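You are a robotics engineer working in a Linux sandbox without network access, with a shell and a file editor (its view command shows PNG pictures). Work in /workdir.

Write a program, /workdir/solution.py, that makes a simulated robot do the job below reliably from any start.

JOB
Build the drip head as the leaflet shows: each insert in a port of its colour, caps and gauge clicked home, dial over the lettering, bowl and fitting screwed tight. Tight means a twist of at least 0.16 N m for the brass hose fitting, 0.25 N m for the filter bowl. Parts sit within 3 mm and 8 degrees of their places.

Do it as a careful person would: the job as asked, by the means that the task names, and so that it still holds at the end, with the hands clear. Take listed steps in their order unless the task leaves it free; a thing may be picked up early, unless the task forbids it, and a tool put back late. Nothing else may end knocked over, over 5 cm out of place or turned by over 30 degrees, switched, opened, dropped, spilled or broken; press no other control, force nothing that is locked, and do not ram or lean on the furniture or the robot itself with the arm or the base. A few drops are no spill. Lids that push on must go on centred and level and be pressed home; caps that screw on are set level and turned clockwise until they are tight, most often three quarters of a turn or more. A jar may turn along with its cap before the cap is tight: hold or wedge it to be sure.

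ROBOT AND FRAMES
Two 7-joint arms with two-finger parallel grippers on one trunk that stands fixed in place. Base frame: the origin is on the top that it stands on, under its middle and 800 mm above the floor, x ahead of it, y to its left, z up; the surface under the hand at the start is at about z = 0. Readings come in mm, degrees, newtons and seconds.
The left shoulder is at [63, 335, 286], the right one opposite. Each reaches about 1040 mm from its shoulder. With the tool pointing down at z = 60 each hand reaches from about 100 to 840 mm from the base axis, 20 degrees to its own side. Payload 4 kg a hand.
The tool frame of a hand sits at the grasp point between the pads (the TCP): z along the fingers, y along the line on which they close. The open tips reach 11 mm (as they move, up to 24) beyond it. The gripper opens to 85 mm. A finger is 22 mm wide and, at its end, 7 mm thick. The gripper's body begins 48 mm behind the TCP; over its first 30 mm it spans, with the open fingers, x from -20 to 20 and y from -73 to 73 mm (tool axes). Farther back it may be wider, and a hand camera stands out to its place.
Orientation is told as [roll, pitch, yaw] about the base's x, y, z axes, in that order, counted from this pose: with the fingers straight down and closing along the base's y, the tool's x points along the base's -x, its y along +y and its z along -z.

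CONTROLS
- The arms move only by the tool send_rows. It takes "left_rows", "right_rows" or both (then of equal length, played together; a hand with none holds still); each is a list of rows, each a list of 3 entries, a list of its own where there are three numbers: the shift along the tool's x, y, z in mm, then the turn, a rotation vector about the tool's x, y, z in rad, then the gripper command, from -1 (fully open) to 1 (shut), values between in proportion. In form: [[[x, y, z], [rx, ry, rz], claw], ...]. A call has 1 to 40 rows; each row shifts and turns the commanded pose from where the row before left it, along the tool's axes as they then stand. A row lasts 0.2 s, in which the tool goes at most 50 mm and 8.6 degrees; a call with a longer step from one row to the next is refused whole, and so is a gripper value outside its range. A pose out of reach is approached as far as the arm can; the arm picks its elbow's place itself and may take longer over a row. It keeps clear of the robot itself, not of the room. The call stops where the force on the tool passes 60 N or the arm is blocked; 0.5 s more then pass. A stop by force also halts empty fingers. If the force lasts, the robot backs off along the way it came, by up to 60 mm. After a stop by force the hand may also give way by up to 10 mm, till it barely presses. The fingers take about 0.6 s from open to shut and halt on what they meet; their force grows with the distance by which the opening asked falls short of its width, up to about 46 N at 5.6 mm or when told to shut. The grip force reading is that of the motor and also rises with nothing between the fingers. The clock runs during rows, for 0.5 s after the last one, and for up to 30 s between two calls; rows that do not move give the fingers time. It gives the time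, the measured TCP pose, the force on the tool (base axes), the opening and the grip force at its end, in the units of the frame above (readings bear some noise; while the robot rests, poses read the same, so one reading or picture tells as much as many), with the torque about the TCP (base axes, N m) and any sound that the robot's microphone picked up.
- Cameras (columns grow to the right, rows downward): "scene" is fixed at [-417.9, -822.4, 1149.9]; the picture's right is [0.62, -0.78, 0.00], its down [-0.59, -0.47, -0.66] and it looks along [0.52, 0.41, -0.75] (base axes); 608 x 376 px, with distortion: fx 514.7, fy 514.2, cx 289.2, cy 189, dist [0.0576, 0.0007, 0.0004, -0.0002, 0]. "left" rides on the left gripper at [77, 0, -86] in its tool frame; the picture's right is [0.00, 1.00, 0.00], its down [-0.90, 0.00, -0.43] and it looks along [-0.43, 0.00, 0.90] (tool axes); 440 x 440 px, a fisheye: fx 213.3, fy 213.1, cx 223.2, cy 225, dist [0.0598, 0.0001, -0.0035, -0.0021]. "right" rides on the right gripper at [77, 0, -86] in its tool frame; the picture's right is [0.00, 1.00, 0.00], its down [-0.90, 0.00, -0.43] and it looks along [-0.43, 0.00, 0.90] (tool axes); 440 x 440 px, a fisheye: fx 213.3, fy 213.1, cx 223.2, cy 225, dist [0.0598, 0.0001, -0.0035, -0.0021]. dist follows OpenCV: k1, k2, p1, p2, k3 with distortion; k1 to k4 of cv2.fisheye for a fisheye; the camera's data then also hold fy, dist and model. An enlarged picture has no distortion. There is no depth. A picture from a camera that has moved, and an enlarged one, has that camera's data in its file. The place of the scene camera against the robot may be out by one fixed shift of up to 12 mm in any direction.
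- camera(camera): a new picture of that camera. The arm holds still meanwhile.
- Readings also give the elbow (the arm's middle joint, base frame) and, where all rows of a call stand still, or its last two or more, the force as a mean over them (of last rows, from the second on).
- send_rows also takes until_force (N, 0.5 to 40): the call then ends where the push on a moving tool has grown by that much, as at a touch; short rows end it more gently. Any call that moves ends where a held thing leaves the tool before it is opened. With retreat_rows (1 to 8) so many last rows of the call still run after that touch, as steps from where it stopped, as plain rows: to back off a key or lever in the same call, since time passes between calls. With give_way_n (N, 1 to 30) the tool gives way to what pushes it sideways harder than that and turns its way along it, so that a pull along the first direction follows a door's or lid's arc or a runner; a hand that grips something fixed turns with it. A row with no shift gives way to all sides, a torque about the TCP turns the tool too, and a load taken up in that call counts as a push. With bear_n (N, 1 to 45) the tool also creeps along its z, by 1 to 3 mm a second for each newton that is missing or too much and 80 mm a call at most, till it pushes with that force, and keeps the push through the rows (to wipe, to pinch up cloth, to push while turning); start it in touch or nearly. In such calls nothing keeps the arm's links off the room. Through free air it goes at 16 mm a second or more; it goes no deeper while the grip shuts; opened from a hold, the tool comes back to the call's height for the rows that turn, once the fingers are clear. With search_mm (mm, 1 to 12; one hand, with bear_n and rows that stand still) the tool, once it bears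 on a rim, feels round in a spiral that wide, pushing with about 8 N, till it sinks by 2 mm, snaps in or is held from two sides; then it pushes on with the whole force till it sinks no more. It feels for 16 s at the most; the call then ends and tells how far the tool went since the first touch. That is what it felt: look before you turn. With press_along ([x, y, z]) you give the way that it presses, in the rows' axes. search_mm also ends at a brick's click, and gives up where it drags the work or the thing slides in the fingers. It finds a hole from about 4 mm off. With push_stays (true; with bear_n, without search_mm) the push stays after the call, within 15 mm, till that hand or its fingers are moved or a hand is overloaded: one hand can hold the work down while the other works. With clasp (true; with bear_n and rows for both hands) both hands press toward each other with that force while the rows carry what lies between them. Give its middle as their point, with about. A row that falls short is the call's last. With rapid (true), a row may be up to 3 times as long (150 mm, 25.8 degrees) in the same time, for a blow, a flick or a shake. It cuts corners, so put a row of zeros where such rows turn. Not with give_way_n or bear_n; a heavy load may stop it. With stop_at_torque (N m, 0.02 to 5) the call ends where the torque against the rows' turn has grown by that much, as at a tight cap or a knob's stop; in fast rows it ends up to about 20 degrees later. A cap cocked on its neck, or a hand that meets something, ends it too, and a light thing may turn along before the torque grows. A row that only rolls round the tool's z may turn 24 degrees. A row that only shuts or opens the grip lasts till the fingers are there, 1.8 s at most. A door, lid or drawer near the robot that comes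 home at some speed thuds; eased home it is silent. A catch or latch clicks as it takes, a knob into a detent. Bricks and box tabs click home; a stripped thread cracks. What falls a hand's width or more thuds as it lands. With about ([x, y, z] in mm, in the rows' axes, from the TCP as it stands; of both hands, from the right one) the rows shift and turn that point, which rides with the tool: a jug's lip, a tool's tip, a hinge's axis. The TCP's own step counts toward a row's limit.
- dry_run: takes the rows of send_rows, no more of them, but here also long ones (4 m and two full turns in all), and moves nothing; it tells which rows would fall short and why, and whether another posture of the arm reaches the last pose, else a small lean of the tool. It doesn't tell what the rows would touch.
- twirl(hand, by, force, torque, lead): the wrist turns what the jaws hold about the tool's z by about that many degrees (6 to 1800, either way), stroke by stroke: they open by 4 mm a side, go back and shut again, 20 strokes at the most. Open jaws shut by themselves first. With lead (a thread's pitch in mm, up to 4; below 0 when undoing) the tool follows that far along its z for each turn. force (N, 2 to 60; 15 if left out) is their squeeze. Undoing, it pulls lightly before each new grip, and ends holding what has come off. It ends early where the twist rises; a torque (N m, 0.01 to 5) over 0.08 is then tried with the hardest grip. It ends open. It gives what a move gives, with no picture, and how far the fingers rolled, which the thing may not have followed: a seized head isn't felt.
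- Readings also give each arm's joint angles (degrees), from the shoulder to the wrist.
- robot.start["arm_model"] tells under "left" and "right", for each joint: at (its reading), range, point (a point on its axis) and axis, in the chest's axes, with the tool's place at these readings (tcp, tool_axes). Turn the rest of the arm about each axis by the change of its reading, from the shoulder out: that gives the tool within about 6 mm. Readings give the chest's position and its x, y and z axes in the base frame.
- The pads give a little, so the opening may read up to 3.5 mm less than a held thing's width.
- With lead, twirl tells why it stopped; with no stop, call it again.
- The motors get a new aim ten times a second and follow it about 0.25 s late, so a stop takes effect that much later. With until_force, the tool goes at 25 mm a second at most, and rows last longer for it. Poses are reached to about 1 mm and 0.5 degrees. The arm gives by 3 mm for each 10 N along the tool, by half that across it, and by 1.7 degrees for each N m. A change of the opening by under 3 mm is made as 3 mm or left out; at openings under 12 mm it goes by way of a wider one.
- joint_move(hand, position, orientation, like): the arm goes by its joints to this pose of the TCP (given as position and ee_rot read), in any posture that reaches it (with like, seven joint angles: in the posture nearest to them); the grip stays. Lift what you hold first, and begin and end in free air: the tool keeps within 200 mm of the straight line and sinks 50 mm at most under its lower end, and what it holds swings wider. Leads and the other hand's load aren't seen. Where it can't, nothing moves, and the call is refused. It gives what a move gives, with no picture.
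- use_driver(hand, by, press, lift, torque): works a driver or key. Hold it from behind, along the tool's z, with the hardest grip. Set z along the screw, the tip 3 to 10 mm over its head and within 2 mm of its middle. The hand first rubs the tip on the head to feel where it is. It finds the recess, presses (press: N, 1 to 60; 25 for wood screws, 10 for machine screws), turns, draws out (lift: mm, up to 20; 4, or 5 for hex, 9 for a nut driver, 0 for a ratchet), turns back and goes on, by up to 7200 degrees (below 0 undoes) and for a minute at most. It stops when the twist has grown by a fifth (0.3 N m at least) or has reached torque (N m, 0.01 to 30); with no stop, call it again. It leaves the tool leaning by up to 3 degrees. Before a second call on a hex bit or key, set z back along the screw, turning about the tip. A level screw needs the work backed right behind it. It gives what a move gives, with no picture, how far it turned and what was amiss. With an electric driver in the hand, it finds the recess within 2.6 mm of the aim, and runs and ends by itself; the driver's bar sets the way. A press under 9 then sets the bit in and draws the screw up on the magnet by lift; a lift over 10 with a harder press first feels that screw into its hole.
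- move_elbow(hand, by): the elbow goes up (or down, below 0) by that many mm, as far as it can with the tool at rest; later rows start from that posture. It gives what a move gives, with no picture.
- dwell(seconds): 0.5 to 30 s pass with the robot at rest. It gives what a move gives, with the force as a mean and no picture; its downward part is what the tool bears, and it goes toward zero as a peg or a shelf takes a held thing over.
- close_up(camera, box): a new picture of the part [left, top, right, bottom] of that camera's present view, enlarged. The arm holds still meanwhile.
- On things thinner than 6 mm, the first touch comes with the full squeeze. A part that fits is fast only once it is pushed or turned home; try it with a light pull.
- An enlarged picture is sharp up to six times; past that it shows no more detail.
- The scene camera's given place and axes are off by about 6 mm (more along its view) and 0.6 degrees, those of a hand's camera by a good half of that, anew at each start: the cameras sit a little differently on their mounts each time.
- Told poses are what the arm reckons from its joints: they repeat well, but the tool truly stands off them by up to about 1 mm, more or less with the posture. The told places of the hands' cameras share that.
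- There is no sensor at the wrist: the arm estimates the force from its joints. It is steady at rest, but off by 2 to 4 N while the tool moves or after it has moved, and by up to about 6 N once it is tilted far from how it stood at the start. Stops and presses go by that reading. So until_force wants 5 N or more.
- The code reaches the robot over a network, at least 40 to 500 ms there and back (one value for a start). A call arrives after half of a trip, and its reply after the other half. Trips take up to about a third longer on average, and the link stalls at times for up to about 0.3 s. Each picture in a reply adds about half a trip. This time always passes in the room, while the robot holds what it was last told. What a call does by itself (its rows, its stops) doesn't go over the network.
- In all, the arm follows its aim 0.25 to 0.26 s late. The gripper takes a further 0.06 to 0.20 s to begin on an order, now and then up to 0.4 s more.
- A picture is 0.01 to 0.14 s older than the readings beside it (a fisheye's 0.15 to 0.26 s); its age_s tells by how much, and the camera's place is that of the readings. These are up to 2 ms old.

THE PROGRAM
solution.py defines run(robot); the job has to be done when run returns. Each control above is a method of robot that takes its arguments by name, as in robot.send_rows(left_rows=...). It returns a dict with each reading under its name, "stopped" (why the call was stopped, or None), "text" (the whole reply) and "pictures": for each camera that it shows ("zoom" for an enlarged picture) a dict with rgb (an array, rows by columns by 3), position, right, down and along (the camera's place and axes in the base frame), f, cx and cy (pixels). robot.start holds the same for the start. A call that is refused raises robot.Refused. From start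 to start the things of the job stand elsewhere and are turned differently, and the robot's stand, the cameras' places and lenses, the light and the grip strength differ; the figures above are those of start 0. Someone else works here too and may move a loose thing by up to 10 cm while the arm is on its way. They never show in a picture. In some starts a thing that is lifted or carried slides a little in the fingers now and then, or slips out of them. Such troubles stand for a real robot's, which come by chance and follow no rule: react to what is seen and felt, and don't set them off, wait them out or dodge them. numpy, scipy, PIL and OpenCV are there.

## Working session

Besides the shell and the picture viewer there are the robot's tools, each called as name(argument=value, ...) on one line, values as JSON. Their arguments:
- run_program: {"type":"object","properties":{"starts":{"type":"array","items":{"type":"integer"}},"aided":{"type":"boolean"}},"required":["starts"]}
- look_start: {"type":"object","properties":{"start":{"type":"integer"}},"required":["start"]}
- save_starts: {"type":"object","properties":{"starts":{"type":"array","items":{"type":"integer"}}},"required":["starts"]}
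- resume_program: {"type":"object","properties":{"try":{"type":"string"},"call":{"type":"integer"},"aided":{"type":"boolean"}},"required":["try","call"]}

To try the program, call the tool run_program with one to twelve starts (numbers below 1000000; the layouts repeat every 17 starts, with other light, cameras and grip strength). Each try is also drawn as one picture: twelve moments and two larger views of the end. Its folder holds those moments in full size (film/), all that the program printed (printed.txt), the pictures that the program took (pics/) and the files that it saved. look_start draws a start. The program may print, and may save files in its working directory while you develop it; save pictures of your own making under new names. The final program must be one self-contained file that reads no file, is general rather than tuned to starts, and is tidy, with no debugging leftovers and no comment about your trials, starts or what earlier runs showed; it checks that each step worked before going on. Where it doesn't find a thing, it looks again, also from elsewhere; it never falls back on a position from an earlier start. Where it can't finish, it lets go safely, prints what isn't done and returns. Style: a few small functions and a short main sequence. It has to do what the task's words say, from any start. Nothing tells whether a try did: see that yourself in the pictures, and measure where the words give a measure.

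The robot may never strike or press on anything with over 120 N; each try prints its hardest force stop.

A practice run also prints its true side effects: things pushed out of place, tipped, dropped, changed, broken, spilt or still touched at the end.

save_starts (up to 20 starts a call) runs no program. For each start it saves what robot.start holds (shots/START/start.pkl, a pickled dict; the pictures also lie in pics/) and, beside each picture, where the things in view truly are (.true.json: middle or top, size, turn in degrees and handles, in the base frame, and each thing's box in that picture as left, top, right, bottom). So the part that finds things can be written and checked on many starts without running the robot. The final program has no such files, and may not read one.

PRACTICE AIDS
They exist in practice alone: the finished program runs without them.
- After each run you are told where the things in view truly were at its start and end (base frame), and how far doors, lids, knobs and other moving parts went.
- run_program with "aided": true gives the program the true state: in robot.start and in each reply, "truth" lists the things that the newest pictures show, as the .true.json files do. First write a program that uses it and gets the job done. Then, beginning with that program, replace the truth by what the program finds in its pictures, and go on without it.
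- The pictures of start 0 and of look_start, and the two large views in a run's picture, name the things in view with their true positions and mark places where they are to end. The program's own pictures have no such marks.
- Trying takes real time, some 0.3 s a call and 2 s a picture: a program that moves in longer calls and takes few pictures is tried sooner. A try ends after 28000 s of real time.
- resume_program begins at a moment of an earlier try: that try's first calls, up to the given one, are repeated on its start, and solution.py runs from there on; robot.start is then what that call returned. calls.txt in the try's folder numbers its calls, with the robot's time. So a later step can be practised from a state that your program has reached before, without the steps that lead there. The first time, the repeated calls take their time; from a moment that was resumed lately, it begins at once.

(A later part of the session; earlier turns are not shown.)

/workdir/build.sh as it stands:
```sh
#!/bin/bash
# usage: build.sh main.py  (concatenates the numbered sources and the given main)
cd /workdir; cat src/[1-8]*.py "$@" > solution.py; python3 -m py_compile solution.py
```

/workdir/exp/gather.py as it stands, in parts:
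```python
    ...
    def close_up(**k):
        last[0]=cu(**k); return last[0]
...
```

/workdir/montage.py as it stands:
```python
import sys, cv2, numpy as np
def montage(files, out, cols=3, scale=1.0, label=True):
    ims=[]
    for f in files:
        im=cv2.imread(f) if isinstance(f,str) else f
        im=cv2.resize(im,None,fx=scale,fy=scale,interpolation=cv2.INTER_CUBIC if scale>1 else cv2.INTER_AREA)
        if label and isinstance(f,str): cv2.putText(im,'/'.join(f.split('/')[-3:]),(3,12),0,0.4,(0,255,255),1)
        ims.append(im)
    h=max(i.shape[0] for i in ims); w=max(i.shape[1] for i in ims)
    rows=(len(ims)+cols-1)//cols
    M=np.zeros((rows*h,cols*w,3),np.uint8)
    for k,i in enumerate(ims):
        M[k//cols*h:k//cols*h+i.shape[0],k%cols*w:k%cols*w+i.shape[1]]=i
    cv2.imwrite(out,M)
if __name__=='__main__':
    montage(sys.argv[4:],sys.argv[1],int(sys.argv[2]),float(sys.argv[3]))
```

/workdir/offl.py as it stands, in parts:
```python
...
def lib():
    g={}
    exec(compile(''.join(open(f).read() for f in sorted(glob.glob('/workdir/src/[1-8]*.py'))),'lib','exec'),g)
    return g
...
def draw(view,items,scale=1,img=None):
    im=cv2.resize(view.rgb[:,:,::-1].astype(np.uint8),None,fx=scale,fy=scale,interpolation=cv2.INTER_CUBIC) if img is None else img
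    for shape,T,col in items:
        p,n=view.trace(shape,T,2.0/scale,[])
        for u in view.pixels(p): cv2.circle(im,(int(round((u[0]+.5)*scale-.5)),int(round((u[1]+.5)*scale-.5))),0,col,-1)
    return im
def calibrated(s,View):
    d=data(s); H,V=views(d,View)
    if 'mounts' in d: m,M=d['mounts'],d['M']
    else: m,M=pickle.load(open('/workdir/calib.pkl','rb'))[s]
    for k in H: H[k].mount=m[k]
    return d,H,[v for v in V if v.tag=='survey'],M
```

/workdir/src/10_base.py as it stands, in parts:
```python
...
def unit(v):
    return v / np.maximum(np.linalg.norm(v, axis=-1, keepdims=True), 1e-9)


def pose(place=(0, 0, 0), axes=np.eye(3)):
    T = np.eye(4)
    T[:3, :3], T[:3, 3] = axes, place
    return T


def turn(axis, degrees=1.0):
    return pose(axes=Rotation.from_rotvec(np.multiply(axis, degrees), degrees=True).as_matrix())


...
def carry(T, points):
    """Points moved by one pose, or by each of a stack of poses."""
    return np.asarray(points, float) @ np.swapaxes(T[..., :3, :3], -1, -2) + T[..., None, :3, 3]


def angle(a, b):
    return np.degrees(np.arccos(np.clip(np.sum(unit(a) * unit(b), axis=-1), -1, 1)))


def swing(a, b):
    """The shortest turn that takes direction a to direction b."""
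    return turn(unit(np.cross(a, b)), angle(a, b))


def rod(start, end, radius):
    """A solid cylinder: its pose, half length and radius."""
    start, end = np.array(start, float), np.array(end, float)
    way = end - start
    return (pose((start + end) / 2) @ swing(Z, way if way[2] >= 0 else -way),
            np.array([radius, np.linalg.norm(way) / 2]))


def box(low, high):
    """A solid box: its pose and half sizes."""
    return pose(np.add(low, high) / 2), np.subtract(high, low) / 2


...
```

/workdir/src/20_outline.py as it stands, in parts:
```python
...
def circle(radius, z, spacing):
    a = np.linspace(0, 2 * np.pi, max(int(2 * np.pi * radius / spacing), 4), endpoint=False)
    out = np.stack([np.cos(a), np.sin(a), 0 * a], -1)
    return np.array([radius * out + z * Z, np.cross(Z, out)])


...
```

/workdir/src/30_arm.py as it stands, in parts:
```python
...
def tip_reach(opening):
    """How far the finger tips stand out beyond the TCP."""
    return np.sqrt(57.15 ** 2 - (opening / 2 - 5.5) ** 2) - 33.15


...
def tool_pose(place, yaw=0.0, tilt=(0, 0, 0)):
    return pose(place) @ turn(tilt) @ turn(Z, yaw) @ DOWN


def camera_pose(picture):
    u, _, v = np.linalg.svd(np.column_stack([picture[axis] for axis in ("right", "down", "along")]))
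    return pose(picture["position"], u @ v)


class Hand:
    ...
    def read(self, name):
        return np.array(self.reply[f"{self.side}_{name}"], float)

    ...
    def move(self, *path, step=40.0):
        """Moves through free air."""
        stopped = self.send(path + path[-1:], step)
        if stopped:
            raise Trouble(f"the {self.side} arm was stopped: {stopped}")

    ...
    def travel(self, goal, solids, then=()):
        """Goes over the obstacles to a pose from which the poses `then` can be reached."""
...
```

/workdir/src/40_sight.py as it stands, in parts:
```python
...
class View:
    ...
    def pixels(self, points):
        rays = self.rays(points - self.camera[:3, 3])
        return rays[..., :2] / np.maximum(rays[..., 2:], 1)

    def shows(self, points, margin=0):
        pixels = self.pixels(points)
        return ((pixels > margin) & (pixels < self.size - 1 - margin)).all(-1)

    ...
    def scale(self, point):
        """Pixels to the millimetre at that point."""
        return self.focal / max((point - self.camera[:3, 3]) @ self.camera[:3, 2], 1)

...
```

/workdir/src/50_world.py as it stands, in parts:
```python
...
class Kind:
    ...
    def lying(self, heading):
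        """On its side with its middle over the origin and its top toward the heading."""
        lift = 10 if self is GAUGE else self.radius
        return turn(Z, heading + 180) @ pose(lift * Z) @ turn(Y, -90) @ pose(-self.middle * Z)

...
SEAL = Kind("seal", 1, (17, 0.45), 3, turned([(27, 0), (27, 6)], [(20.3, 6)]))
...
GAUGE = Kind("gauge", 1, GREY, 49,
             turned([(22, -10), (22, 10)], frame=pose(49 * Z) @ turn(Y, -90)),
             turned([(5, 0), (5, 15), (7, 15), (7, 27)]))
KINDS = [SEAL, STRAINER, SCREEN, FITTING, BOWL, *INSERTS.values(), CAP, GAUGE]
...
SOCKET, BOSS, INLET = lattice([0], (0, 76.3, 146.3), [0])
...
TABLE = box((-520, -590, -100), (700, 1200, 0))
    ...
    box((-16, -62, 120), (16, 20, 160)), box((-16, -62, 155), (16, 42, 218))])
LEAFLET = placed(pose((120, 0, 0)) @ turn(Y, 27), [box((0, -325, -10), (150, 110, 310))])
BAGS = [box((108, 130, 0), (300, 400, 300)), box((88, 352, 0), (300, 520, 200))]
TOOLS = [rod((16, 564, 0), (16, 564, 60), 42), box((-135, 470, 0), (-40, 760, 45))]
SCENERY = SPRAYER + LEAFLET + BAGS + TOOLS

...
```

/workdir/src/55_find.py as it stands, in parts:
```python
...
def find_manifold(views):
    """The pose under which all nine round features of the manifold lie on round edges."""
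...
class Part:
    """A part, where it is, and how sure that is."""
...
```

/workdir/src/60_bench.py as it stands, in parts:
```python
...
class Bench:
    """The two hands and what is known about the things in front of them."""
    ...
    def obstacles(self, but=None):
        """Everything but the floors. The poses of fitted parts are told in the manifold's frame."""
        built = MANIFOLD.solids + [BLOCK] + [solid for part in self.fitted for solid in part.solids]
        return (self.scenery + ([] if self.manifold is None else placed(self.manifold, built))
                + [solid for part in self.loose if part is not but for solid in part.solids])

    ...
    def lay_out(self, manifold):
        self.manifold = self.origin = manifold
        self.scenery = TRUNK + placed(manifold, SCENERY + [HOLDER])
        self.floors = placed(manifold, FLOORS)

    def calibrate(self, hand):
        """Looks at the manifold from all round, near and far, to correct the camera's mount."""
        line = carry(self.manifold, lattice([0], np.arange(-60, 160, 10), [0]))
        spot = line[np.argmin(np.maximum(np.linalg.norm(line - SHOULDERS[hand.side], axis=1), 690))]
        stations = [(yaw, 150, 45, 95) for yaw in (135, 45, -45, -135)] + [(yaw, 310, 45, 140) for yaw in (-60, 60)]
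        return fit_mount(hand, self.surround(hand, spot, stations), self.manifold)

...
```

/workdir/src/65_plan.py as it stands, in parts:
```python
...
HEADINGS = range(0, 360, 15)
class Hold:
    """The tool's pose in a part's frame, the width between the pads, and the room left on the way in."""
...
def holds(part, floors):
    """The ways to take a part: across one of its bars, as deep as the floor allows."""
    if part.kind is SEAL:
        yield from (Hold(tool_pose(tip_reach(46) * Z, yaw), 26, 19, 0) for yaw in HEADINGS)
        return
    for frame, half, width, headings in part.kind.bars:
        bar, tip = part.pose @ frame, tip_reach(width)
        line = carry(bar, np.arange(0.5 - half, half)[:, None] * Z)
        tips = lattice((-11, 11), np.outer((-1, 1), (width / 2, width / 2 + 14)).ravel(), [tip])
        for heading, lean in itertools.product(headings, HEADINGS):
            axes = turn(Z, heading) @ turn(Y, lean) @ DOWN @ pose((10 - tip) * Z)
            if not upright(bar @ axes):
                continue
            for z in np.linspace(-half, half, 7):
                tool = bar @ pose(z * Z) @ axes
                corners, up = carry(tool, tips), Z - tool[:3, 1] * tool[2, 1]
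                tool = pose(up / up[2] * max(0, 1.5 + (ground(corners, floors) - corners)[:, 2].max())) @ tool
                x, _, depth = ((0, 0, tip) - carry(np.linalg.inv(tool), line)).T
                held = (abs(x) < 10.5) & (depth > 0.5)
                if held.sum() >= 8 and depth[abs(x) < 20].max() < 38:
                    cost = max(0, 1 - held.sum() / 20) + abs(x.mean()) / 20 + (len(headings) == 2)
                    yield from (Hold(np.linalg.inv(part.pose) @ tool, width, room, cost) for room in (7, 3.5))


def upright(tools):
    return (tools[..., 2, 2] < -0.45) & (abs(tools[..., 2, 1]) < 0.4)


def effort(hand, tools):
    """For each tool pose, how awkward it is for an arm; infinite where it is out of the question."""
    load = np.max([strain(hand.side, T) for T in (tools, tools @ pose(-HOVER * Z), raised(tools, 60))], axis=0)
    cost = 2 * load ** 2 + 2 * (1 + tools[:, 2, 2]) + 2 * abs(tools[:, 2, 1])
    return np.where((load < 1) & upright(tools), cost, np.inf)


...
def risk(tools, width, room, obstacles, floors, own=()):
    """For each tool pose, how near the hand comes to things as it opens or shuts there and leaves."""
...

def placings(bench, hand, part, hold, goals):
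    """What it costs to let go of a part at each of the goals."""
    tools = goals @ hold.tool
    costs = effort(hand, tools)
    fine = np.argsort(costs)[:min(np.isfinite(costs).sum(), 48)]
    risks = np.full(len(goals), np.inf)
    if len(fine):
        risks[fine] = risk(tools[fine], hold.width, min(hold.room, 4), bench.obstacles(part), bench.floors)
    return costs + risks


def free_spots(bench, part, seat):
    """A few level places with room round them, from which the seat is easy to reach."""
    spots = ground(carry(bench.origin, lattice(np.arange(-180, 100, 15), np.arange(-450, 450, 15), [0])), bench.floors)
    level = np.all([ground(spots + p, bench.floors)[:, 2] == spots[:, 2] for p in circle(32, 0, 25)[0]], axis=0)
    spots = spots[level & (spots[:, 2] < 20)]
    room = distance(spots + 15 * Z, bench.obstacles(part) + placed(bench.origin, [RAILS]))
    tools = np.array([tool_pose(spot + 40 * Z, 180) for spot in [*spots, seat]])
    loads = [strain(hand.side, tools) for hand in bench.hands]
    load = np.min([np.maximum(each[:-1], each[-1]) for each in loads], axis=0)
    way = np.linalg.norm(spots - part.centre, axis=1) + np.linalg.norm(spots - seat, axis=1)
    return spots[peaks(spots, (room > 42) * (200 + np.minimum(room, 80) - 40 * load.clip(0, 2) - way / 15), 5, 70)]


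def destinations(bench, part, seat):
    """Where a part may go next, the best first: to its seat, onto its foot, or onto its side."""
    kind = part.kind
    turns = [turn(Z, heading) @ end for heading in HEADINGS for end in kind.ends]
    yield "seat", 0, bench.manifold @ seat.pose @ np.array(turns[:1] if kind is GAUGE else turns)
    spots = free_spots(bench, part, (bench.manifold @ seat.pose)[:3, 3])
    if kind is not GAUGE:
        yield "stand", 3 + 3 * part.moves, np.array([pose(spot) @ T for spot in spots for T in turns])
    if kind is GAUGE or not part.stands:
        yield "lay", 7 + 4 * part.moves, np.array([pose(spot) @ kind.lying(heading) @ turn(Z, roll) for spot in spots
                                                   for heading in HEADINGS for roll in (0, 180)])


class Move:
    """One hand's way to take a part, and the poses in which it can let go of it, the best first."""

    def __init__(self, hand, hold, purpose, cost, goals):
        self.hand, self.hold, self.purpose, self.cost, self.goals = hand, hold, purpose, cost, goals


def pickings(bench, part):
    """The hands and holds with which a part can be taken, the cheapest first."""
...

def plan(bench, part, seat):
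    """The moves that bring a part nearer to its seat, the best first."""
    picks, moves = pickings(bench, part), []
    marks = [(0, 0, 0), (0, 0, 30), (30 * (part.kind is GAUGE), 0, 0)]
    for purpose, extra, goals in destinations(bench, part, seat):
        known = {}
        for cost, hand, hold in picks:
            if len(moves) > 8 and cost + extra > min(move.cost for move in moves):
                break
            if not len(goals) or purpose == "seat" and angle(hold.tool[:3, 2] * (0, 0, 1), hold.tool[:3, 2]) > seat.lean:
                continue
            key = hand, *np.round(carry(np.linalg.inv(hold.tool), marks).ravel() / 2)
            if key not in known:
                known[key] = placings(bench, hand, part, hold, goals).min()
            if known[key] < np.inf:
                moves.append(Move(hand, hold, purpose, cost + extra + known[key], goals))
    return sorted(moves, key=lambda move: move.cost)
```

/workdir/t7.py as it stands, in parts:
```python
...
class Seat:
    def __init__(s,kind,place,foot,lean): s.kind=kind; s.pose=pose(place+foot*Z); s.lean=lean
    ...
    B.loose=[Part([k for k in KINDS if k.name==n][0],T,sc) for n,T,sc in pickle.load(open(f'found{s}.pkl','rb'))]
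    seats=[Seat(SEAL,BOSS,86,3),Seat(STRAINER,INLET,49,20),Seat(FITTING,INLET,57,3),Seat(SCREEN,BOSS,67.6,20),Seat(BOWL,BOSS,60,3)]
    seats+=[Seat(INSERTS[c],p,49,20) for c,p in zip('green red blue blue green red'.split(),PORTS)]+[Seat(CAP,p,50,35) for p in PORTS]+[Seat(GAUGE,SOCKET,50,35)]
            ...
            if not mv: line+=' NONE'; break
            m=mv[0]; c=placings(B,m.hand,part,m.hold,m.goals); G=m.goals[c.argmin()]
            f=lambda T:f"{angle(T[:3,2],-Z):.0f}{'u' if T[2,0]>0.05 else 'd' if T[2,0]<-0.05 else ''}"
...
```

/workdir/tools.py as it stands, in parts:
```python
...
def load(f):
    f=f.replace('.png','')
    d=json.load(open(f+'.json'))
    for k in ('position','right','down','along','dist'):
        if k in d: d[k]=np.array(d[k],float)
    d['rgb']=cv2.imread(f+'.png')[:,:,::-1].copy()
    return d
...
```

```bash
cd /workdir && python3 - <<'EOF'
def sub(f,a,b):
    s=open(f).read(); assert s.count(a)==1,(f,a,s.count(a)); open(f,'w').write(s.replace(a,b))
f='src/65_plan.py'
s=open(f).read()
i=s.index('def placings'); j=s.index('def free_spots')
s=s[:i]+'''def placings(bench, hand, part, hold, goals, extras=0):
    """What it costs to let go of a part at each of the goals; only the easier ones are weighed."""
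    tools = goals @ hold.tool
    costs = effort(hand, tools) + extras
    easy = np.argsort(costs)[:min(np.isfinite(costs).sum(), 60)]
    risks = np.full(len(goals), np.inf)
    if len(easy):
        risks[easy] = risk(tools[easy], hold.width, min(hold.room, 4), bench.obstacles(part), bench.floors)
    return costs + risks


'''+s[j:]
i=s.index('def destinations'); j=s.index('class Move')
s=s[:i]+'''def prospects(bench, part, rest, goals, seats):
    """For each pose in which a part can be laid down, what it then costs to bring it upright."""
    ways, costs = {}, np.full(len(goals), np.inf)
    for hold in sorted(holds(Part(part.kind, rest), [TABLE]), key=lambda hold: hold.cost):
        if upright(hold.tool) and abs((rest @ hold.tool)[2, 1]) < 0.1:
            ways.setdefault(tuple(hold.tool[:3, :3].round(1).ravel()), hold)
    for hand, hold in itertools.product(bench.hands, ways.values()):
        then = placings(bench, hand, part, hold, seats).min() if part.kind is GAUGE else 0
        costs = np.minimum(costs, placings(bench, hand, part, hold, goals, then))
    return costs


def destinations(bench, part, seat):
    """Where a part may go next, with what that costs later: its seat, onto its foot, onto its side."""
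    kind, place = part.kind, bench.manifold @ seat.pose
    turns = np.array([turn(Z, heading) @ end for heading in HEADINGS for end in kind.ends])
    seats = place @ (turns[:1] if kind is GAUGE else turns)
    yield "seat", seats, 0
    spots = [pose(spot) for spot in free_spots(bench, part, place[:3, 3])]
    if spots and kind is not GAUGE:
        yield "stand", np.concatenate([spot @ turns for spot in spots]), 5 + 4 * part.moves
    for roll in (0, 180) if kind is GAUGE else () if part.stands else (0,):
        rest = kind.lying(0) @ turn(Z, roll)
        goals = np.array([spot @ turn(Z, heading) @ rest for spot in spots for heading in HEADINGS])
        if spots:
            yield "lay", goals, 9 + 5 * part.moves + np.minimum(prospects(bench, part, rest, goals, seats), 15)


'''+s[j:]
s=s.replace('''    def __init__(self, hand, hold, purpose, cost, goals):
        self.hand, self.hold, self.purpose, self.cost, self.goals = hand, hold, purpose, cost, goals
''','''    def __init__(self, hand, hold, purpose, goals, costs):
        self.hand, self.hold, self.purpose, self.cost = hand, hold, purpose, costs.min()
        self.goals = goals[np.argsort(costs)[:np.isfinite(costs).sum()]]
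''')
i=s.index('def plan(')
s=s[:i]+'''def plan(bench, part, seat):
    """The moves that bring a part nearer to its seat, the best first."""
    picks, moves = pickings(bench, part), []
    marks = [(0, 0, 0), (0, 0, 30), (30 * (part.kind is GAUGE), 0, 0)]
    for purpose, goals, extras in destinations(bench, part, seat):
        known = {}
        for cost, hand, hold in picks:
            if len(moves) > 20 and cost + np.min(extras) > min(move.cost for move in moves):
                break
            if purpose != "seat" or abs(hold.tool[2, 2]) > np.cos(np.radians(seat.lean)):
                key = hand, *np.round(carry(np.linalg.inv(hold.tool), marks).ravel() / 2)
                if key not in known:
                    known[key] = placings(bench, hand, part, hold, goals, extras)
                if known[key].min() < np.inf:
                    moves.append(Move(hand, hold, purpose, goals, cost + known[key]))
        if len(moves) > 20 and min(move.cost for move in moves) < np.min(extras) + 5:
            break
    return sorted(moves, key=lambda move: move.cost)
'''
s=s.replace('''        yield from (Hold(tool_pose(tip_reach(46) * Z, yaw), 26, 19, 0) for yaw in HEADINGS)
''','''        for yaw, lean in itertools.product(HEADINGS, (0, -7, 7)):
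            yield Hold(tool_pose((0, 0, 0), yaw) @ turn(Y, lean) @ pose(-tip_reach(46) * Z), 26, 19, abs(lean) / 10)
''')
open(f,'w').write(s)
sub('t7.py','c=placings(B,m.hand,part,m.hold,m.goals); G=m.goals[c.argmin()]','G=pose()@m.goals[0]')
sub('t7.py','Seat(SEAL,BOSS,86,3)','Seat(SEAL,BOSS,86,10)')
EOF
(python3 t7.py 9 > o0.txt &  python3 t7.py 10 >o1.txt; wait); cat o0.txt o1.txt
```

```text
start 9
  seal         [298 345  24] | >seat r 3.3 t7u/7u r19 0s
  strainer     [240 383  27] | >stand r 6.6 t15u/15u r7[117 -79] >seat l 2.9 t0/0 r7 6s
  fitting      [231 454  17] _ >stand r 12.3 t33d/60u r3.5[117 -79] >seat l 1.0 t0/0 r7 5s
  screen       [280 283  38] | >seat r 0.6 t0/0 r7 2s
  bowl         [286 428  27] _ >stand r 7.6 t44u/45d r7[132 -34] >seat l 0.4 t0/0 r7 4s
  green insert [227 -42  27] | >seat l 2.4 t0/0 r7 2s
  red insert   [ 176 -331   14] | >seat l 6.2 t15d/15d r7 3s
  blue insert  [ 286 -228   27] | >seat l 2.1 t0/0 r7 4s
  blue insert  [ 371 -147   27] | >seat r 2.2 t0/0 r7 4s
  green insert [ 208 -111   27] | >seat l 2.2 t0/0 r7 4s
  red insert   [ 258 -327    7] _ NONE 1s
  cap          [113 211  14] _ >lay r 10.3 t16d/15d r7[ 353 -272] >seat l 4.2 t61u/30d r7 2s
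  cap          [ 150 -282   14] _ >lay l 10.9 t16d/15d r7[ 133 -132] >stand r 12.8 t30u/60d r7[ 341 -260] >seat r 1.4 t0/0 r7 7s
  cap          [ 165 -233   14] _ >stand r 7.6 t44d/45u r7[ 221 -244] >seat l 1.4 t0/0 r7 5s
  cap          [ 472 -372   14] _ >lay r 10.2 t0/0 r7[ 345 -276] >stand l 11.4 t45u/45d r7[ 236 -259] >seat l 1.5 t0/0 r7 6s
  cap          [208 133  27] _ >stand l 7.9 t45u/45d r7[149 161] >seat r 1.5 t0/0 r7 6s
  cap          [ 291 -175   27] _ >lay l 10.5 t15d/15d r7[ 206 -210] >stand r 11.2 t45d/45u r7[ 296 -215] >seat l 1.5 t0/0 r7 7s
  gauge        [221 264  23] _ >lay r 13.6 t0/0 r7[212 233] >seat l 5.0 t60u/30d r7 4s
start 10
  seal         [298 -55  24] | >seat l 2.2 t0/0 r19 0s
  strainer     [209 -96  27] | >seat l 2.8 t0/0 r7 3s
  fitting      [143  -4  17] _ >lay l 10.2 t16d/15d r7[ 234 -131] >stand r 11.1 t45u/45d r7[ 222 -120] >seat l 0.9 t0/0 r7 5s
  screen       [ 314 -137   38] | >seat l 1.3 t15u/15u r7 3s
  bowl         [ 110 -178   27] _ >stand l 7.5 t30d/60u r7[ 147 -120] >seat l 0.9 t0/0 r7 2s
  green insert [ 174 -730   14] | >seat r 2.9 t0/0 r7 3s
  red insert   [ 374 -765   14] | >seat r 3.1 t0/0 r7 3s
  blue insert  [ 154 -665    7] _ >stand r 10.5 t30d/60u r3.5[ 119 -810] >seat r 4.1 t0/0 r7 4s
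  blue insert  [ 240 -639   27] | >seat r 2.4 t0/0 r7 4s
  green insert [ 278 -594   27] | >seat r 2.5 t0/0 r7 4s
  red insert   [ 190 -768   14] | >seat r 4.0 t0/0 r7 2s
  cap          [ 144 -622   14] _ >lay r 10.4 t1/0 r7[ 238 -606] >stand r 12.1 t30d/60u r7[ 223 -615] >seat r 1.7 t0/0 r7 5s
  cap          [ 103 -663   14] _ >stand r 7.7 t45d/45u r7[ 223 -615] >seat r 2.0 t15d/15d r7 3s
  cap          [ 205 -443   29] | >seat r 2.9 t15d/15d r7 5s
  cap          [ 218 -319   27] _ >stand r 13.0 t46d/45u r3.5[ 223 -615] >seat r 1.7 t0/0 r7 5s
  cap          [ 275 -696   27] _ >lay r 11.1 t17d/15d r7[ 157 -675] >seat r 6.3 t60u/30d r7 1s
  cap          [ 325 -589   27] _ >stand r 9.2 t33d/60u r7[ 328 -614] >seat r 1.8 t0/0 r7 5s
  gauge        [ 363 -133   62] | >lay l 27.0 t47d/45u r7[ 198 -162] >lay l 29.6 t0/0 r7[ 198 -162] >lay l 34.6 t0/0 r7[ 198 -162] >lay l 39.6 t0/0 r7[ 198 -162] 12s
```

```bash
cd /workdir && cat > exp/scen.py <<'EOF'
import pickle
def run(robot):
    out=[]
    B=Bench(robot); L,R=B.hands
    B.find_manifold(); Ms=[B.calibrate(h) for h in (R,L)]; B.lay_out(Ms[0]); M=Ms[0]
    def shot(h,eye,target):
        eye,target=carry(M,[eye,target]); d=unit(target-eye)
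        for yaw in (0,30,-30,60,-60,90,-90):
            b=np.degrees(np.arctan2(d[1],d[0])); 
            T=tool_pose((0,0,0),b+180+yaw); T=swing(T[:3,:3]@unit(np.array([-0.3,0,0.95])) if 0 else T[:3,:3]@unit(np.array([0.15,0,1])),d)@T
            T[:3,3]=eye-T[:3,:3]@[77,0,-86]
            if B.travel(h,T):
                p=robot.close_up(camera=h.side,box=[70,0,370,300])['pictures']['zoom']
                out.append(dict(pic=p,cam=np.linalg.inv(M)@camera_pose(p)@h.mount)); return
        print('no',eye)
    for y in (150,230,310,390): shot(L,(-60,y,380),(150,y*0.5+130,120))
    for y in (180,260,340): shot(L,(40,y,450),(150,y,120))
    for a in range(0,360,45): shot(R,(-30+130*np.cos(np.radians(a)),-421+130*np.sin(np.radians(a)),420),(-30,-421,120))
    for x,y in ((-200,-300),(-160,-230),(-100,-200),(0,-200),(-230,-380)): shot(R,(x,y,300),(-30,-421,100))
    pickle.dump(out,open('scen.pkl','wb'))
EOF
./build.sh exp/scen.py
```

```text
(no output)
```

run_program(starts=[9], aided=true)

```text
start 9: the program ran to its end; ended at 196 s after 113 calls; force stops 0; side effects: none; picture: runs/027_start9/film.png
truly, at the start (base frame, mm): red flow insert middle [177.0, -331.0, 14.0], turned 179.0 degrees; green flow insert middle [209.0, -111.0, 27.0], turned 97.0 degrees; blue flow insert middle [372.0, -146.0, 27.0], turned 158.0 degrees; blue flow insert middle [287.0, -227.0, 27.0], turned 122.0 degrees; red flow insert middle [259.0, -327.0, 7.0], turned 96.0 degrees; green flow insert middle [227.0, -42.0, 27.0], turned 107.0 degrees; inlet strainer middle [240.0, 383.0, 27.0], turned 175.0 degrees; orange seal middle [298.0, 345.0, 24.0], turned -90.0 degrees; filter screen middle [280.0, 283.0, 38.0], turned 11.0 degrees; barbed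 cap middle [288.0, -169.0, 27.0], turned 39.0 degrees; barbed cap middle [203.0, 128.0, 27.0], turned -43.0 degrees; barbed cap middle [106.0, 215.0, 14.0], turned 149.0 degrees; barbed cap middle [148.0, -289.0, 14.0], turned -109.0 degrees; barbed cap middle [476.0, -364.0, 14.0], turned -23.0 degrees; barbed cap middle [173.0, -236.0, 15.0], turned -116.0 degrees; brass hose fitting middle [238.0, 443.0, 17.0], turned 35.0 degrees
truly, at the end (base frame, mm): red flow insert middle [177.0, -331.0, 14.0], turned 179.0 degrees; green flow insert middle [209.0, -111.0, 27.0], turned 97.0 degrees; blue flow insert middle [372.0, -146.0, 27.0], turned 158.0 degrees; blue flow insert middle [287.0, -227.0, 27.0], turned 122.0 degrees; red flow insert middle [259.0, -327.0, 7.0], turned 96.0 degrees; green flow insert middle [227.0, -42.0, 27.0], turned 107.0 degrees; inlet strainer middle [240.0, 383.0, 27.0], turned 175.0 degrees; orange seal middle [298.0, 345.0, 24.0], turned -90.0 degrees; filter screen middle [280.0, 283.0, 38.0], turned 11.0 degrees; barbed cap middle [288.0, -169.0, 27.0], turned 39.0 degrees; barbed cap middle [203.0, 128.0, 27.0], turned -43.0 degrees; barbed cap middle [106.0, 215.0, 14.0], turned 149.0 degrees; barbed cap middle [148.0, -289.0, 14.0], turned -109.0 degrees; barbed cap middle [476.0, -364.0, 14.0], turned -23.0 degrees; barbed cap middle [173.0, -236.0, 15.0], turned -116.0 degrees; brass hose fitting middle [238.0, 443.0, 17.0], turned 35.0 degrees
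no [ 136.0627779  -380.09102007  420.        ]
no [  96.59225197 -258.91727051  300.        ]
no [  66.2427261  -338.78532595  300.        ]
```

```bash
cd /workdir && cat > d3.py <<'EOF'
from offl import *
globals().update(lib())
D=pickle.load(open('runs/027_start9/scen.pkl','rb'))
sift=cv2.SIFT_create(contrastThreshold=0.015); F=[]
for d in D:
    p=d['pic']; g=cv2.resize(cv2.cvtColor(p['rgb'],cv2.COLOR_RGB2GRAY),None,fx=2,fy=2,interpolation=cv2.INTER_CUBIC)
    k,de=sift.detectAndCompute(g,None); u=(np.array([x.pt for x in k])+.5)/2-.5
    r=unit(np.c_[(u-(p['cx'],p['cy']))/p['f'],np.ones(len(u))])@d['cam'][:3,:3].T
    F.append((r,de,d['cam'][:3,3]))
P=[]
for i,j in itertools.combinations(range(len(D)),2):
    (r1,d1,c1),(r2,d2,c2)=F[i],F[j]
    if not 50<np.linalg.norm(c1-c2)<270: continue
    for m,n in cv2.BFMatcher().knnMatch(d1,d2,k=2):
        if m.distance<0.75*n.distance:
            a,b=r1[m.queryIdx],r2[m.trainIdx]; t=np.linalg.lstsq(np.c_[a,-b],c2-c1,rcond=None)[0]
            if np.linalg.norm(c1+a*t[0]-c2-b*t[1])<1.0 and t.min()>50 and angle(a,b)>8: P.append(c1+a*t[0])
P=np.array(P); pickle.dump(P,open('cloud.pkl','wb'))
print('bag front x by y (rows) and z')
for y in range(100,520,40):
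    print(y,[ (lambda q: int(np.percentile(q[:,0],5)) if len(q)>2 else None)(P[(abs(P[:,1]-y)<20)&(abs(P[:,2]-z)<20)&(P[:,0]>75)&(P[:,0]<330)]) for z in range(40,360,40)])
ims=[]
for d in D:
    p=d['pic']; im=p['rgb'][:,:,::-1].copy(); inv=np.linalg.inv(d['cam'])
    def pr(Q):
        q=carry(inv,Q); return q[:,:2]/q[:,2:]*p['f']+(p['cx'],p['cy']),q[:,2]>0
    for fr,h in SCENERY:
        if len(h)==3:
            Q=np.array([np.roll([t,a,b],k) for k in range(3) for a in(-1,1) for b in (-1,1) for t in np.linspace(-1,1,40)])*h
        else: Q=np.concatenate([circle(h[0],z,3)[0] for z in (-h[1],h[1])])
        u,ok=pr(carry(fr,Q))
        for x in u[ok]: cv2.circle(im,tuple(np.clip(x,-9,999).astype(int).tolist()),0,(255,0,255),-1)
    ims.append(im)
montage([ims[k] for k in (0,2,3,5)],'v/a.png',2); montage(ims[7:],'v/b.png',4,0.8)
EOF
python3 d3.py
```

```text
bag front x by y (rows) and z
100 [None, 175, 188, 207, 214, 256, None, None]
140 [None, None, None, None, None, None, None, None]
180 [137, 199, 207, None, None, 291, None, None]
220 [131, 187, None, None, 289, 293, None, None]
260 [120, 159, None, 266, 274, 298, None, None]
300 [126, 182, None, 267, 280, 309, None, None]
340 [131, 182, None, 200, 290, None, None, None]
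380 [None, 126, 156, 201, 315, None, None, None]
420 [109, 125, 164, 204, None, None, None, None]
460 [135, 159, 176, None, None, None, None, None]
500 [None, None, None, None, None, None, None, None]
```

View /workdir/v/a.png

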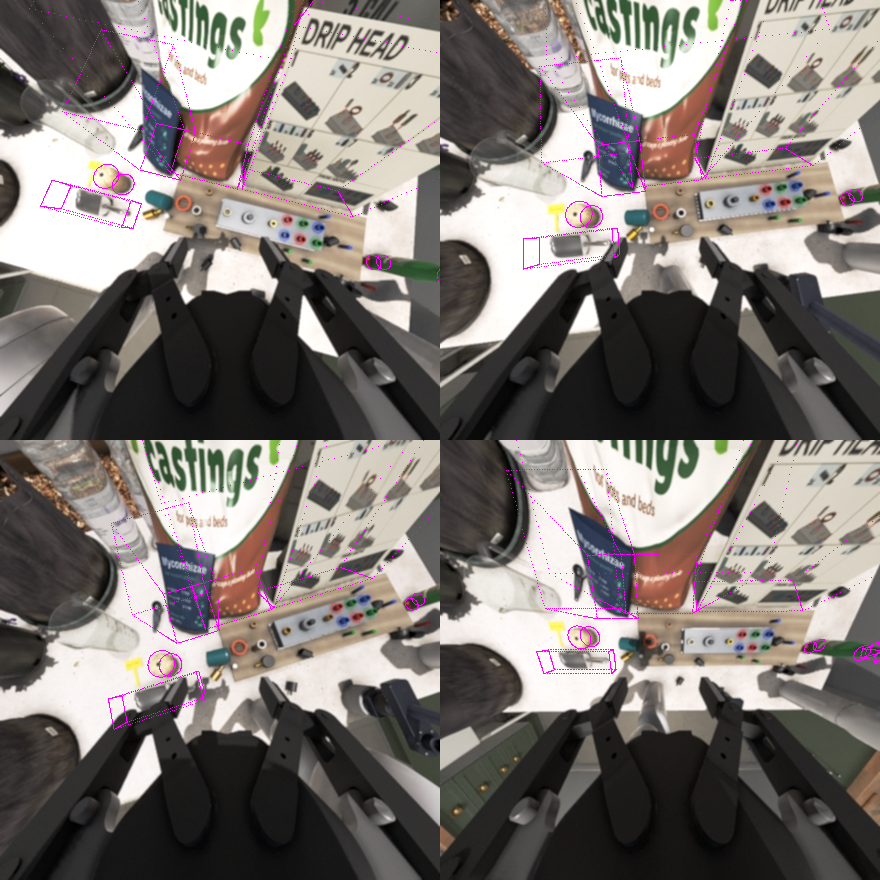

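View /workdir/v/b.png

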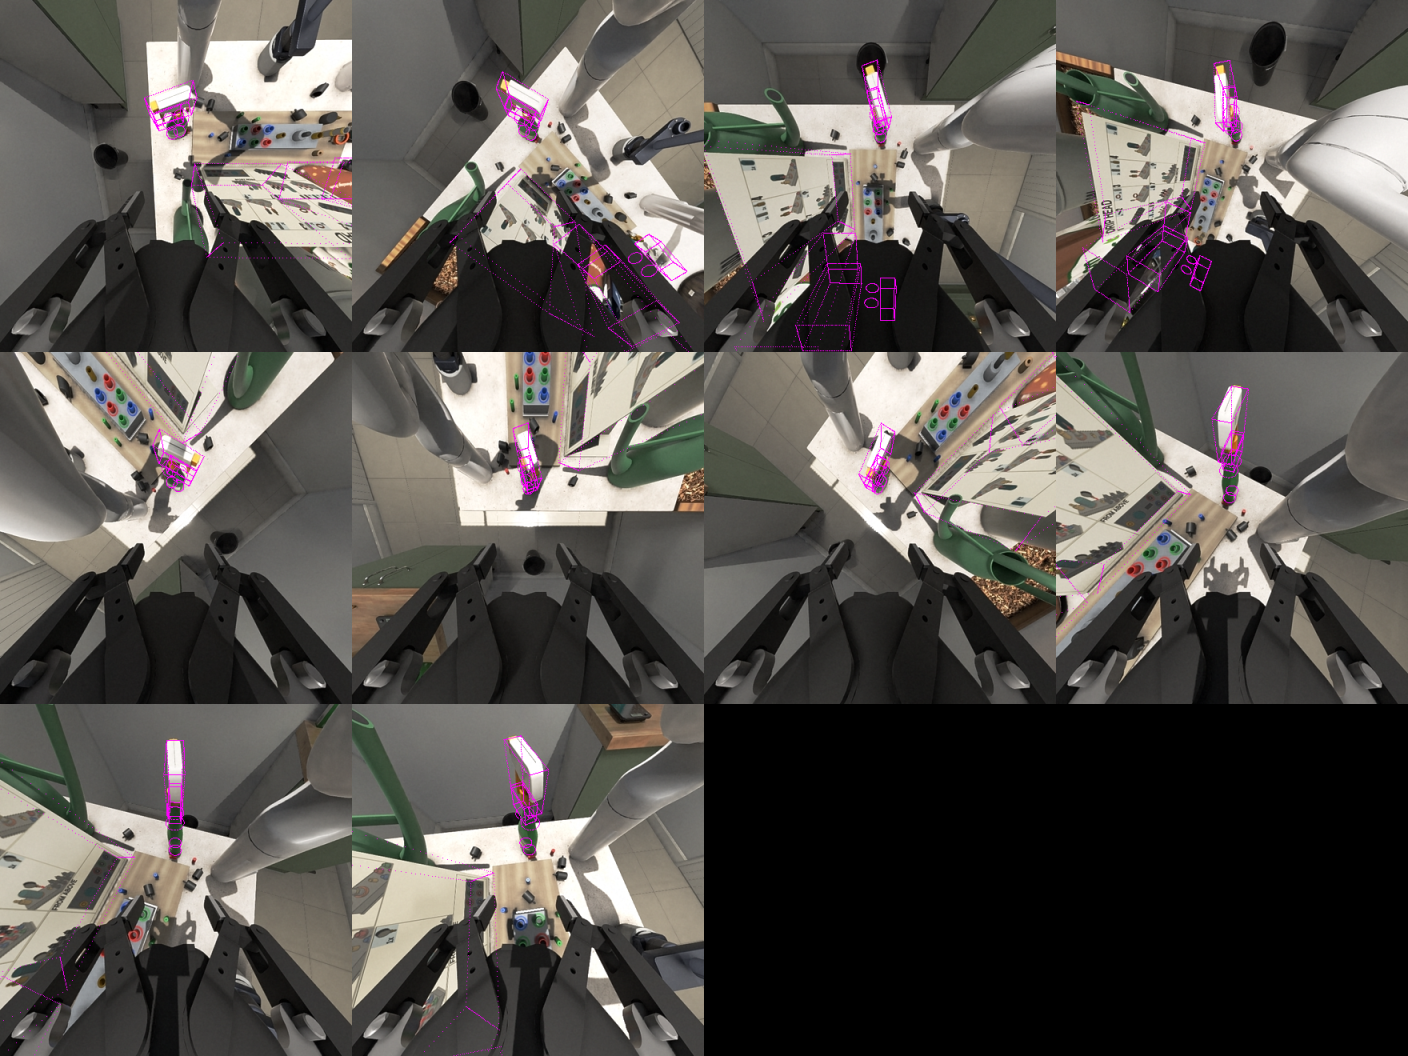

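```bash
cd /workdir && cat > d4.py <<'EOF'
from offl import *
globals().update(lib())
D=pickle.load(open('runs/027_start9/scen.pkl','rb'))[7:]
def tri(obs):
    A=np.zeros((3,3)); b=np.zeros(3)
    for k,(u,v) in obs:
        d=D[k]; p=d['pic']; u=(u-352*(k%4))/0.8; v=(v-352*(k//4))/0.8
        r=d['cam'][:3,:3]@unit(np.array([(u-p['cx'])/p['f'],(v-p['cy'])/p['f'],1])); Q=np.eye(3)-np.outer(r,r); A+=Q; b+=Q@d['cam'][:3,3]
    return np.linalg.solve(A,b).round()
print('spout tip',tri([(2,(776,93)),(3,(1134,78)),(5,(636,409)),(6,(953,502))]))
print('spout foot',tri([(2,(790,140)),(3,(1165,123)),(5,(620,472)),(7,(1148,445)),(8,(92,842))]))
EOF
python3 d4.py; python3 - <<'EOF'
f='/workdir/src/50_world.py'
s=open(f).read()
a=s.index('LEAFLET = '); b=s.index('TOOLS = ')
s=s[:a]+'''LEANING = [(pose((x, 0, 0)) @ turn(Y, 27) @ frame, half) for x, (frame, half) in (
    (120, box((0, -325, -10), (150, 110, 310))),
    (104, box((0, 130, -10), (200, 400, 420))),
    (86, box((0, 352, -10), (100, 520, 220))))]
WATERING_CAN = [rod((290, -410, 0), (210, -415, 300), 28), box((280, -490, 0), (600, -330, 300))]
'''+s[b:]
s=s.replace('SPRAYER + LEAFLET + BAGS + TOOLS','SPRAYER + LEANING + WATERING_CAN + TOOLS')
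open(f,'w').write(s)
EOF
```

```text
spout tip [ 140. -400.  258.]
spout foot [ 355. -369.   22.]
```

```bash
cd /workdir && sed -i 's/^WATERING_CAN = .*/WATERING_CAN = [rod((290, -385, 30), (135, -401, 265), 24), box((270, -470, 0), (600, -300, 300)),\n                rod((160, -398, 230), (300, -385, 260), 15)]/' src/50_world.py && sed -i 's/montage(ims\[7:\],.*/montage([ims[k] for k in (9,10,12,13,14,15)],"v\/b.png",3)/; s/for fr,h in SCENERY/for fr,h in WATERING_CAN/; s/for z in (-h\[1\],h\[1\])/for z in np.linspace(-h[1],h[1],6)/' d3.py && python3 d3.py >/dev/null
```

```text
(no output)
```

View /workdir/v/b.png

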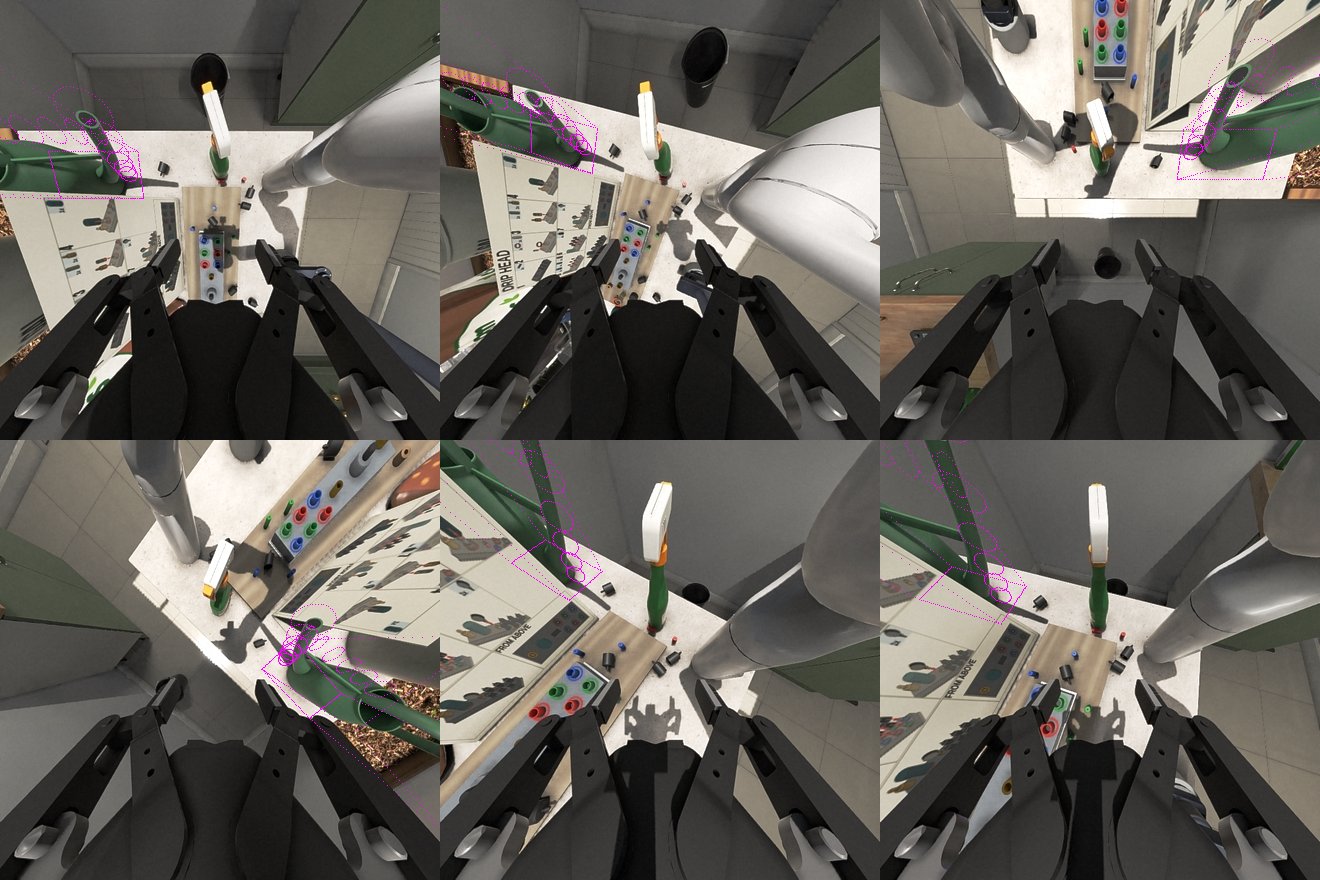

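```bash
cd /workdir && sed -i 's/rod((290, -385, 30), (135, -401, 265), 24), box((270, -470, 0)/rod((325, -378, 30), (135, -401, 265), 22), box((300, -470, 0)/' src/50_world.py && python3 - <<'EOF'
def sub(f,a,b):
    s=open(f).read(); assert s.count(a)==1,(f,a,s.count(a)); open(f,'w').write(s.replace(a,b))
f='/workdir/src/65_plan.py'
sub(f,'itertools.product(headings, HEADINGS)','itertools.product(headings, range(0, 360, 10))')
sub(f,'held.sum() >= 8 and','held.sum() >= 5 and')
sub(f,'cost = max(0, 1 - held.sum() / 20) +','cost = max(0, 1 - held.sum() / 20, 5 - held.sum() / 2) +')
EOF
(python3 t7.py 9 0 2 4 6 8 > o0.txt &  python3 t7.py 10 1 3 5 7 >o1.txt; wait); cat o0.txt o1.txt | grep -E "start|NONE|lay|AX|r3.5|gauge" | cut -c1-170
```

```text
start 9
  fitting      [231 454  17] _ >stand r 12.3 t33d/60u r3.5[117 -79] >seat l 1.0 t0/0 r7 7s
  red insert   [ 258 -327    7] _ NONE 1s
  cap          [113 211  14] _ >lay r 10.3 t11d/10d r7[102 176] >stand l 11.7 t40u/50d r7[ 341 -260] >seat r 1.4 t0/0 r7 9s
  cap          [ 150 -282   14] _ >lay l 11.0 t21d/20d r7[ 133 -132] >stand l 12.7 t42u/50d r7[ 266 -260] >seat l 1.5 t0/0 r7 11s
  cap          [ 472 -372   14] _ >lay r 11.8 t40d/40d r7[ 375 -366] >seat r 5.1 t60u/30d r7 3s
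  cap          [ 291 -175   27] _ >lay l 10.6 t10d/10d r7[ 206 -210] >stand r 11.9 t40d/50u r7[ 147 -154] >seat l 1.5 t0/0 r7 13s
  gauge        [221 264  23] _ >lay r 13.0 t0/0 r7[200 238] >seat l 5.6 t60u/30d r7 11s
start 0
  blue insert  [ 409 -368    7] _ NONE 1s
  cap          [ 178 -568   14] _ >lay r 11.4 t10d/10d r7[144 -68] >stand l 12.1 t30d/60u r7[148  52] >seat l 1.4 t0/0 r7 8s
  gauge        [362  67  62] | >seat l 2.3 t15/15 r7 3s
start 2
  bowl         [157 -98  27] _ >lay l 9.6 t1/0 r7[243 -77] >stand r 10.7 t40d/50u r7[149  15] >seat r 0.5 t0/0 r7 5s
  blue insert  [ 180 -676    7] _ >lay r 12.5 t0/0 r3.5[ 238 -678] >stand r 13.1 t30d/60u r7[ 374 -600] >seat r 2.4 t0/0 r7 7s
  cap          [ 225 -324   27] _ NONE 1s
  cap          [ 283 -641   27] _ >lay r 10.3 t10u/10u r7[ 340 -676] >seat r 4.2 t60u/30d r7 3s
  gauge        [ 226 -137   23] _ >seat r 5.2 t60u/33d r7 4s
start 4
  fitting      [182 294  17] _ NONE 1s
  cap          [ 359 -535   14] _ >lay r 12.3 t18u/18u r7[ 131 -164] >stand r 13.6 t40u/50d r7[ 147 -235] >seat l 1.7 t10d/10d r7 9s
  cap          [ 388 -329   27] _ >lay r 12.2 t10u/10u r7[ 343 -398] >seat r 5.3 t61u/30d r7 4s
  gauge        [301 203  10] _ >lay r 15.5 t1/0 r7[ 99 183] >lay r 18.1 t0/0 r7[ 99 168] >lay r 22.9 t10d/10d r7[104 240] >seat r 5.6 t60u/30d r7 14s
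start 6
  cap          [ 359 -722   14] _ NONE 0s
  gauge        [ 301 -143   23] _ >lay r 13.6 t8d/10d r7[ 248 -162] >seat r 4.6 t60u/30d r7 11s
start 8
  cap          [ 161 -520   14] _ >lay r 11.2 t20d/20d r7[ 313 -506] >seat r 4.8 t60u/30d r7 2s
  cap          [ 365 -606   27] _ >lay r 10.4 t0/0 r7[ 343 -506] >seat r 3.9 t60u/30d r7 2s
  gauge        [281 -32  23] _ >lay l 13.2 t10d/10d r7[258 -54] >seat r 5.6 t60u/30d r7 5s
start 10
  fitting      [143  -4  17] _ >lay r 10.2 t21d/20d r7[238 -40] >stand l 12.2 t33d/60u r7[222 -45] >seat l 0.8 t0/0 r7 6s
  blue insert  [ 154 -665    7] _ >stand r 10.5 t30d/60u r3.5[ 119 -810] >seat r 3.4 t10d/10d r7 4s
  cap          [ 144 -622   14] _ >lay r 10.3 t11u/10u r7[ 238 -606] >stand r 11.9 t40u/50d r7[ 223 -615] >seat r 1.7 t0/0 r7 9s
  cap          [ 218 -319   27] _ >stand r 12.3 t51u/40d r3.5[ 223 -615] >seat r 1.7 t0/0 r7 7s
  cap          [ 275 -696   27] _ >lay r 11.1 t22d/20d r7[ 157 -675] >seat r 6.3 t60u/30d r7 3s
  gauge        [ 363 -133   62] | >seat r 2.5 t15/15 r7 2s
start 1
  strainer     [211 247  27] | >stand r 10.2 t20u/20u r3.5[149  45] >seat l 2.9 t0/0 r7 8s
  cap          [ 144 -411   14] _ >lay r 13.8 t33u/33u r7[133   4] >stand r 12.8 t40u/50d r7[ 147 -240] >seat l 2.0 t10d/10d r7 10s
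  gauge        [310 360  10] _ >lay l 14.1 t19u/20u r7[200 137] >seat l 5.1 t60u/30d r7 9s
start 3
  cap          [ 184 -567   14] _ >lay r 11.8 t18d/18d r7[ 156 -550] >seat r 4.9 t61u/30d r7 3s
  cap          [ 266 -479   27] _ >lay r 11.6 t11d/10d r7[ 368 -534] >seat r 8.3 t61u/30d r7 4s
  gauge        [190  32  23] _ >lay r 13.5 t10u/10u r7[98 65] >lay r 18.2 t0/0 r7[ 98 125] >lay r 23.1 t0/0 r7[100 198] >lay r 28.1 t0/0 r7[179 278] 18s
start 5
  cap          [ 107 -565   14] _ >lay r 11.8 t10d/10d r3.5[ 125 -635] >seat r 7.6 t61u/30d r7 4s
  cap          [ 159 -564   14] _ >lay r 12.0 t15/15 r7[ 296 -519] >stand r 13.9 t30u/60d r7[ 148 -230] >seat l 1.6 t10d/10d r7 9s
  gauge        [268 115  10] _ >lay l 13.1 t0/0 r7[258 -55] >seat r 5.6 t60u/30d r7 6s
start 7
  cap          [ 138 -252   14] _ >lay l 10.6 t10d/10d r7[ 132 -139] >stand r 12.8 t40u/50d r7[ 148 -214] >seat l 1.5 t10d/10d r7 10s
  cap          [200 151  27] _ >lay r 10.3 t10d/10d r7[133 171] >stand l 13.1 t40u/50d r7[149 236] >seat r 1.6 t10d/10d r7 7s
  cap          [ 381 -248   27] _ >lay l 10.0 t10u/10u r7[ 360 -215] >seat l 5.8 t61u/30d r7 4s
  gauge        [ 269 -430   49] | NONE 3s
```

```bash
cd /workdir && cat > d5.py <<'EOF'
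from offl import *
globals().update(lib())
ims=[]
for s,c in ((0,(409,-368,7)),(2,(225,-324,27)),(4,(182,294,17)),(6,(359,-722,14)),(9,(258,-327,7))):
    d,H,V,M=calibrated(s,View); c=np.array(c,float)
    print(s,M[:2,3].round(),[(t['name'],t['centre'],t['tilt']) for t in d['truth'] if np.linalg.norm(c-t['centre'])<60])
    F=pickle.load(open(f'found{s}.pkl','rb'))
    vs=[v for v in V if v.shows(c,15)][:3]
    for v in vs+vs[:1]*(3-len(vs)):
        u=v.pixels(c); r=int(70*v.scale(c))
        im=draw(v,[([k for k in KINDS if k.name==n][0].shape,T,(0,0,255)) for n,T,sc in F])
        im=cv2.getRectSubPix(im,(2*r,2*r),tuple(map(float,u)))
        ims.append(cv2.resize(im,(260,260),interpolation=cv2.INTER_CUBIC))
montage([ims[3*i+j] for j in range(3) for i in range(5)],'v/a.png',5)
EOF
python3 d5.py
```

```text
0 [ 298. -159.] [('blue flow insert', [400.0, -368.0, 27.0], 0)]
2 [ 299. -360.] [('barbed cap', [223.0, -331.0, 27.0], 90)]
4 [ 297. -159.] [('brass hose fitting', [192.0, 292.0, 17.0], 90)]
6 [ 298. -360.] [('barbed cap', [353.0, -724.0, 14.0], 90), ('barbed cap', [368.0, -759.0, 14.0], 90)]
9 [298.  40.] [('red flow insert', [259.0, -327.0, 7.0], 90)]
```

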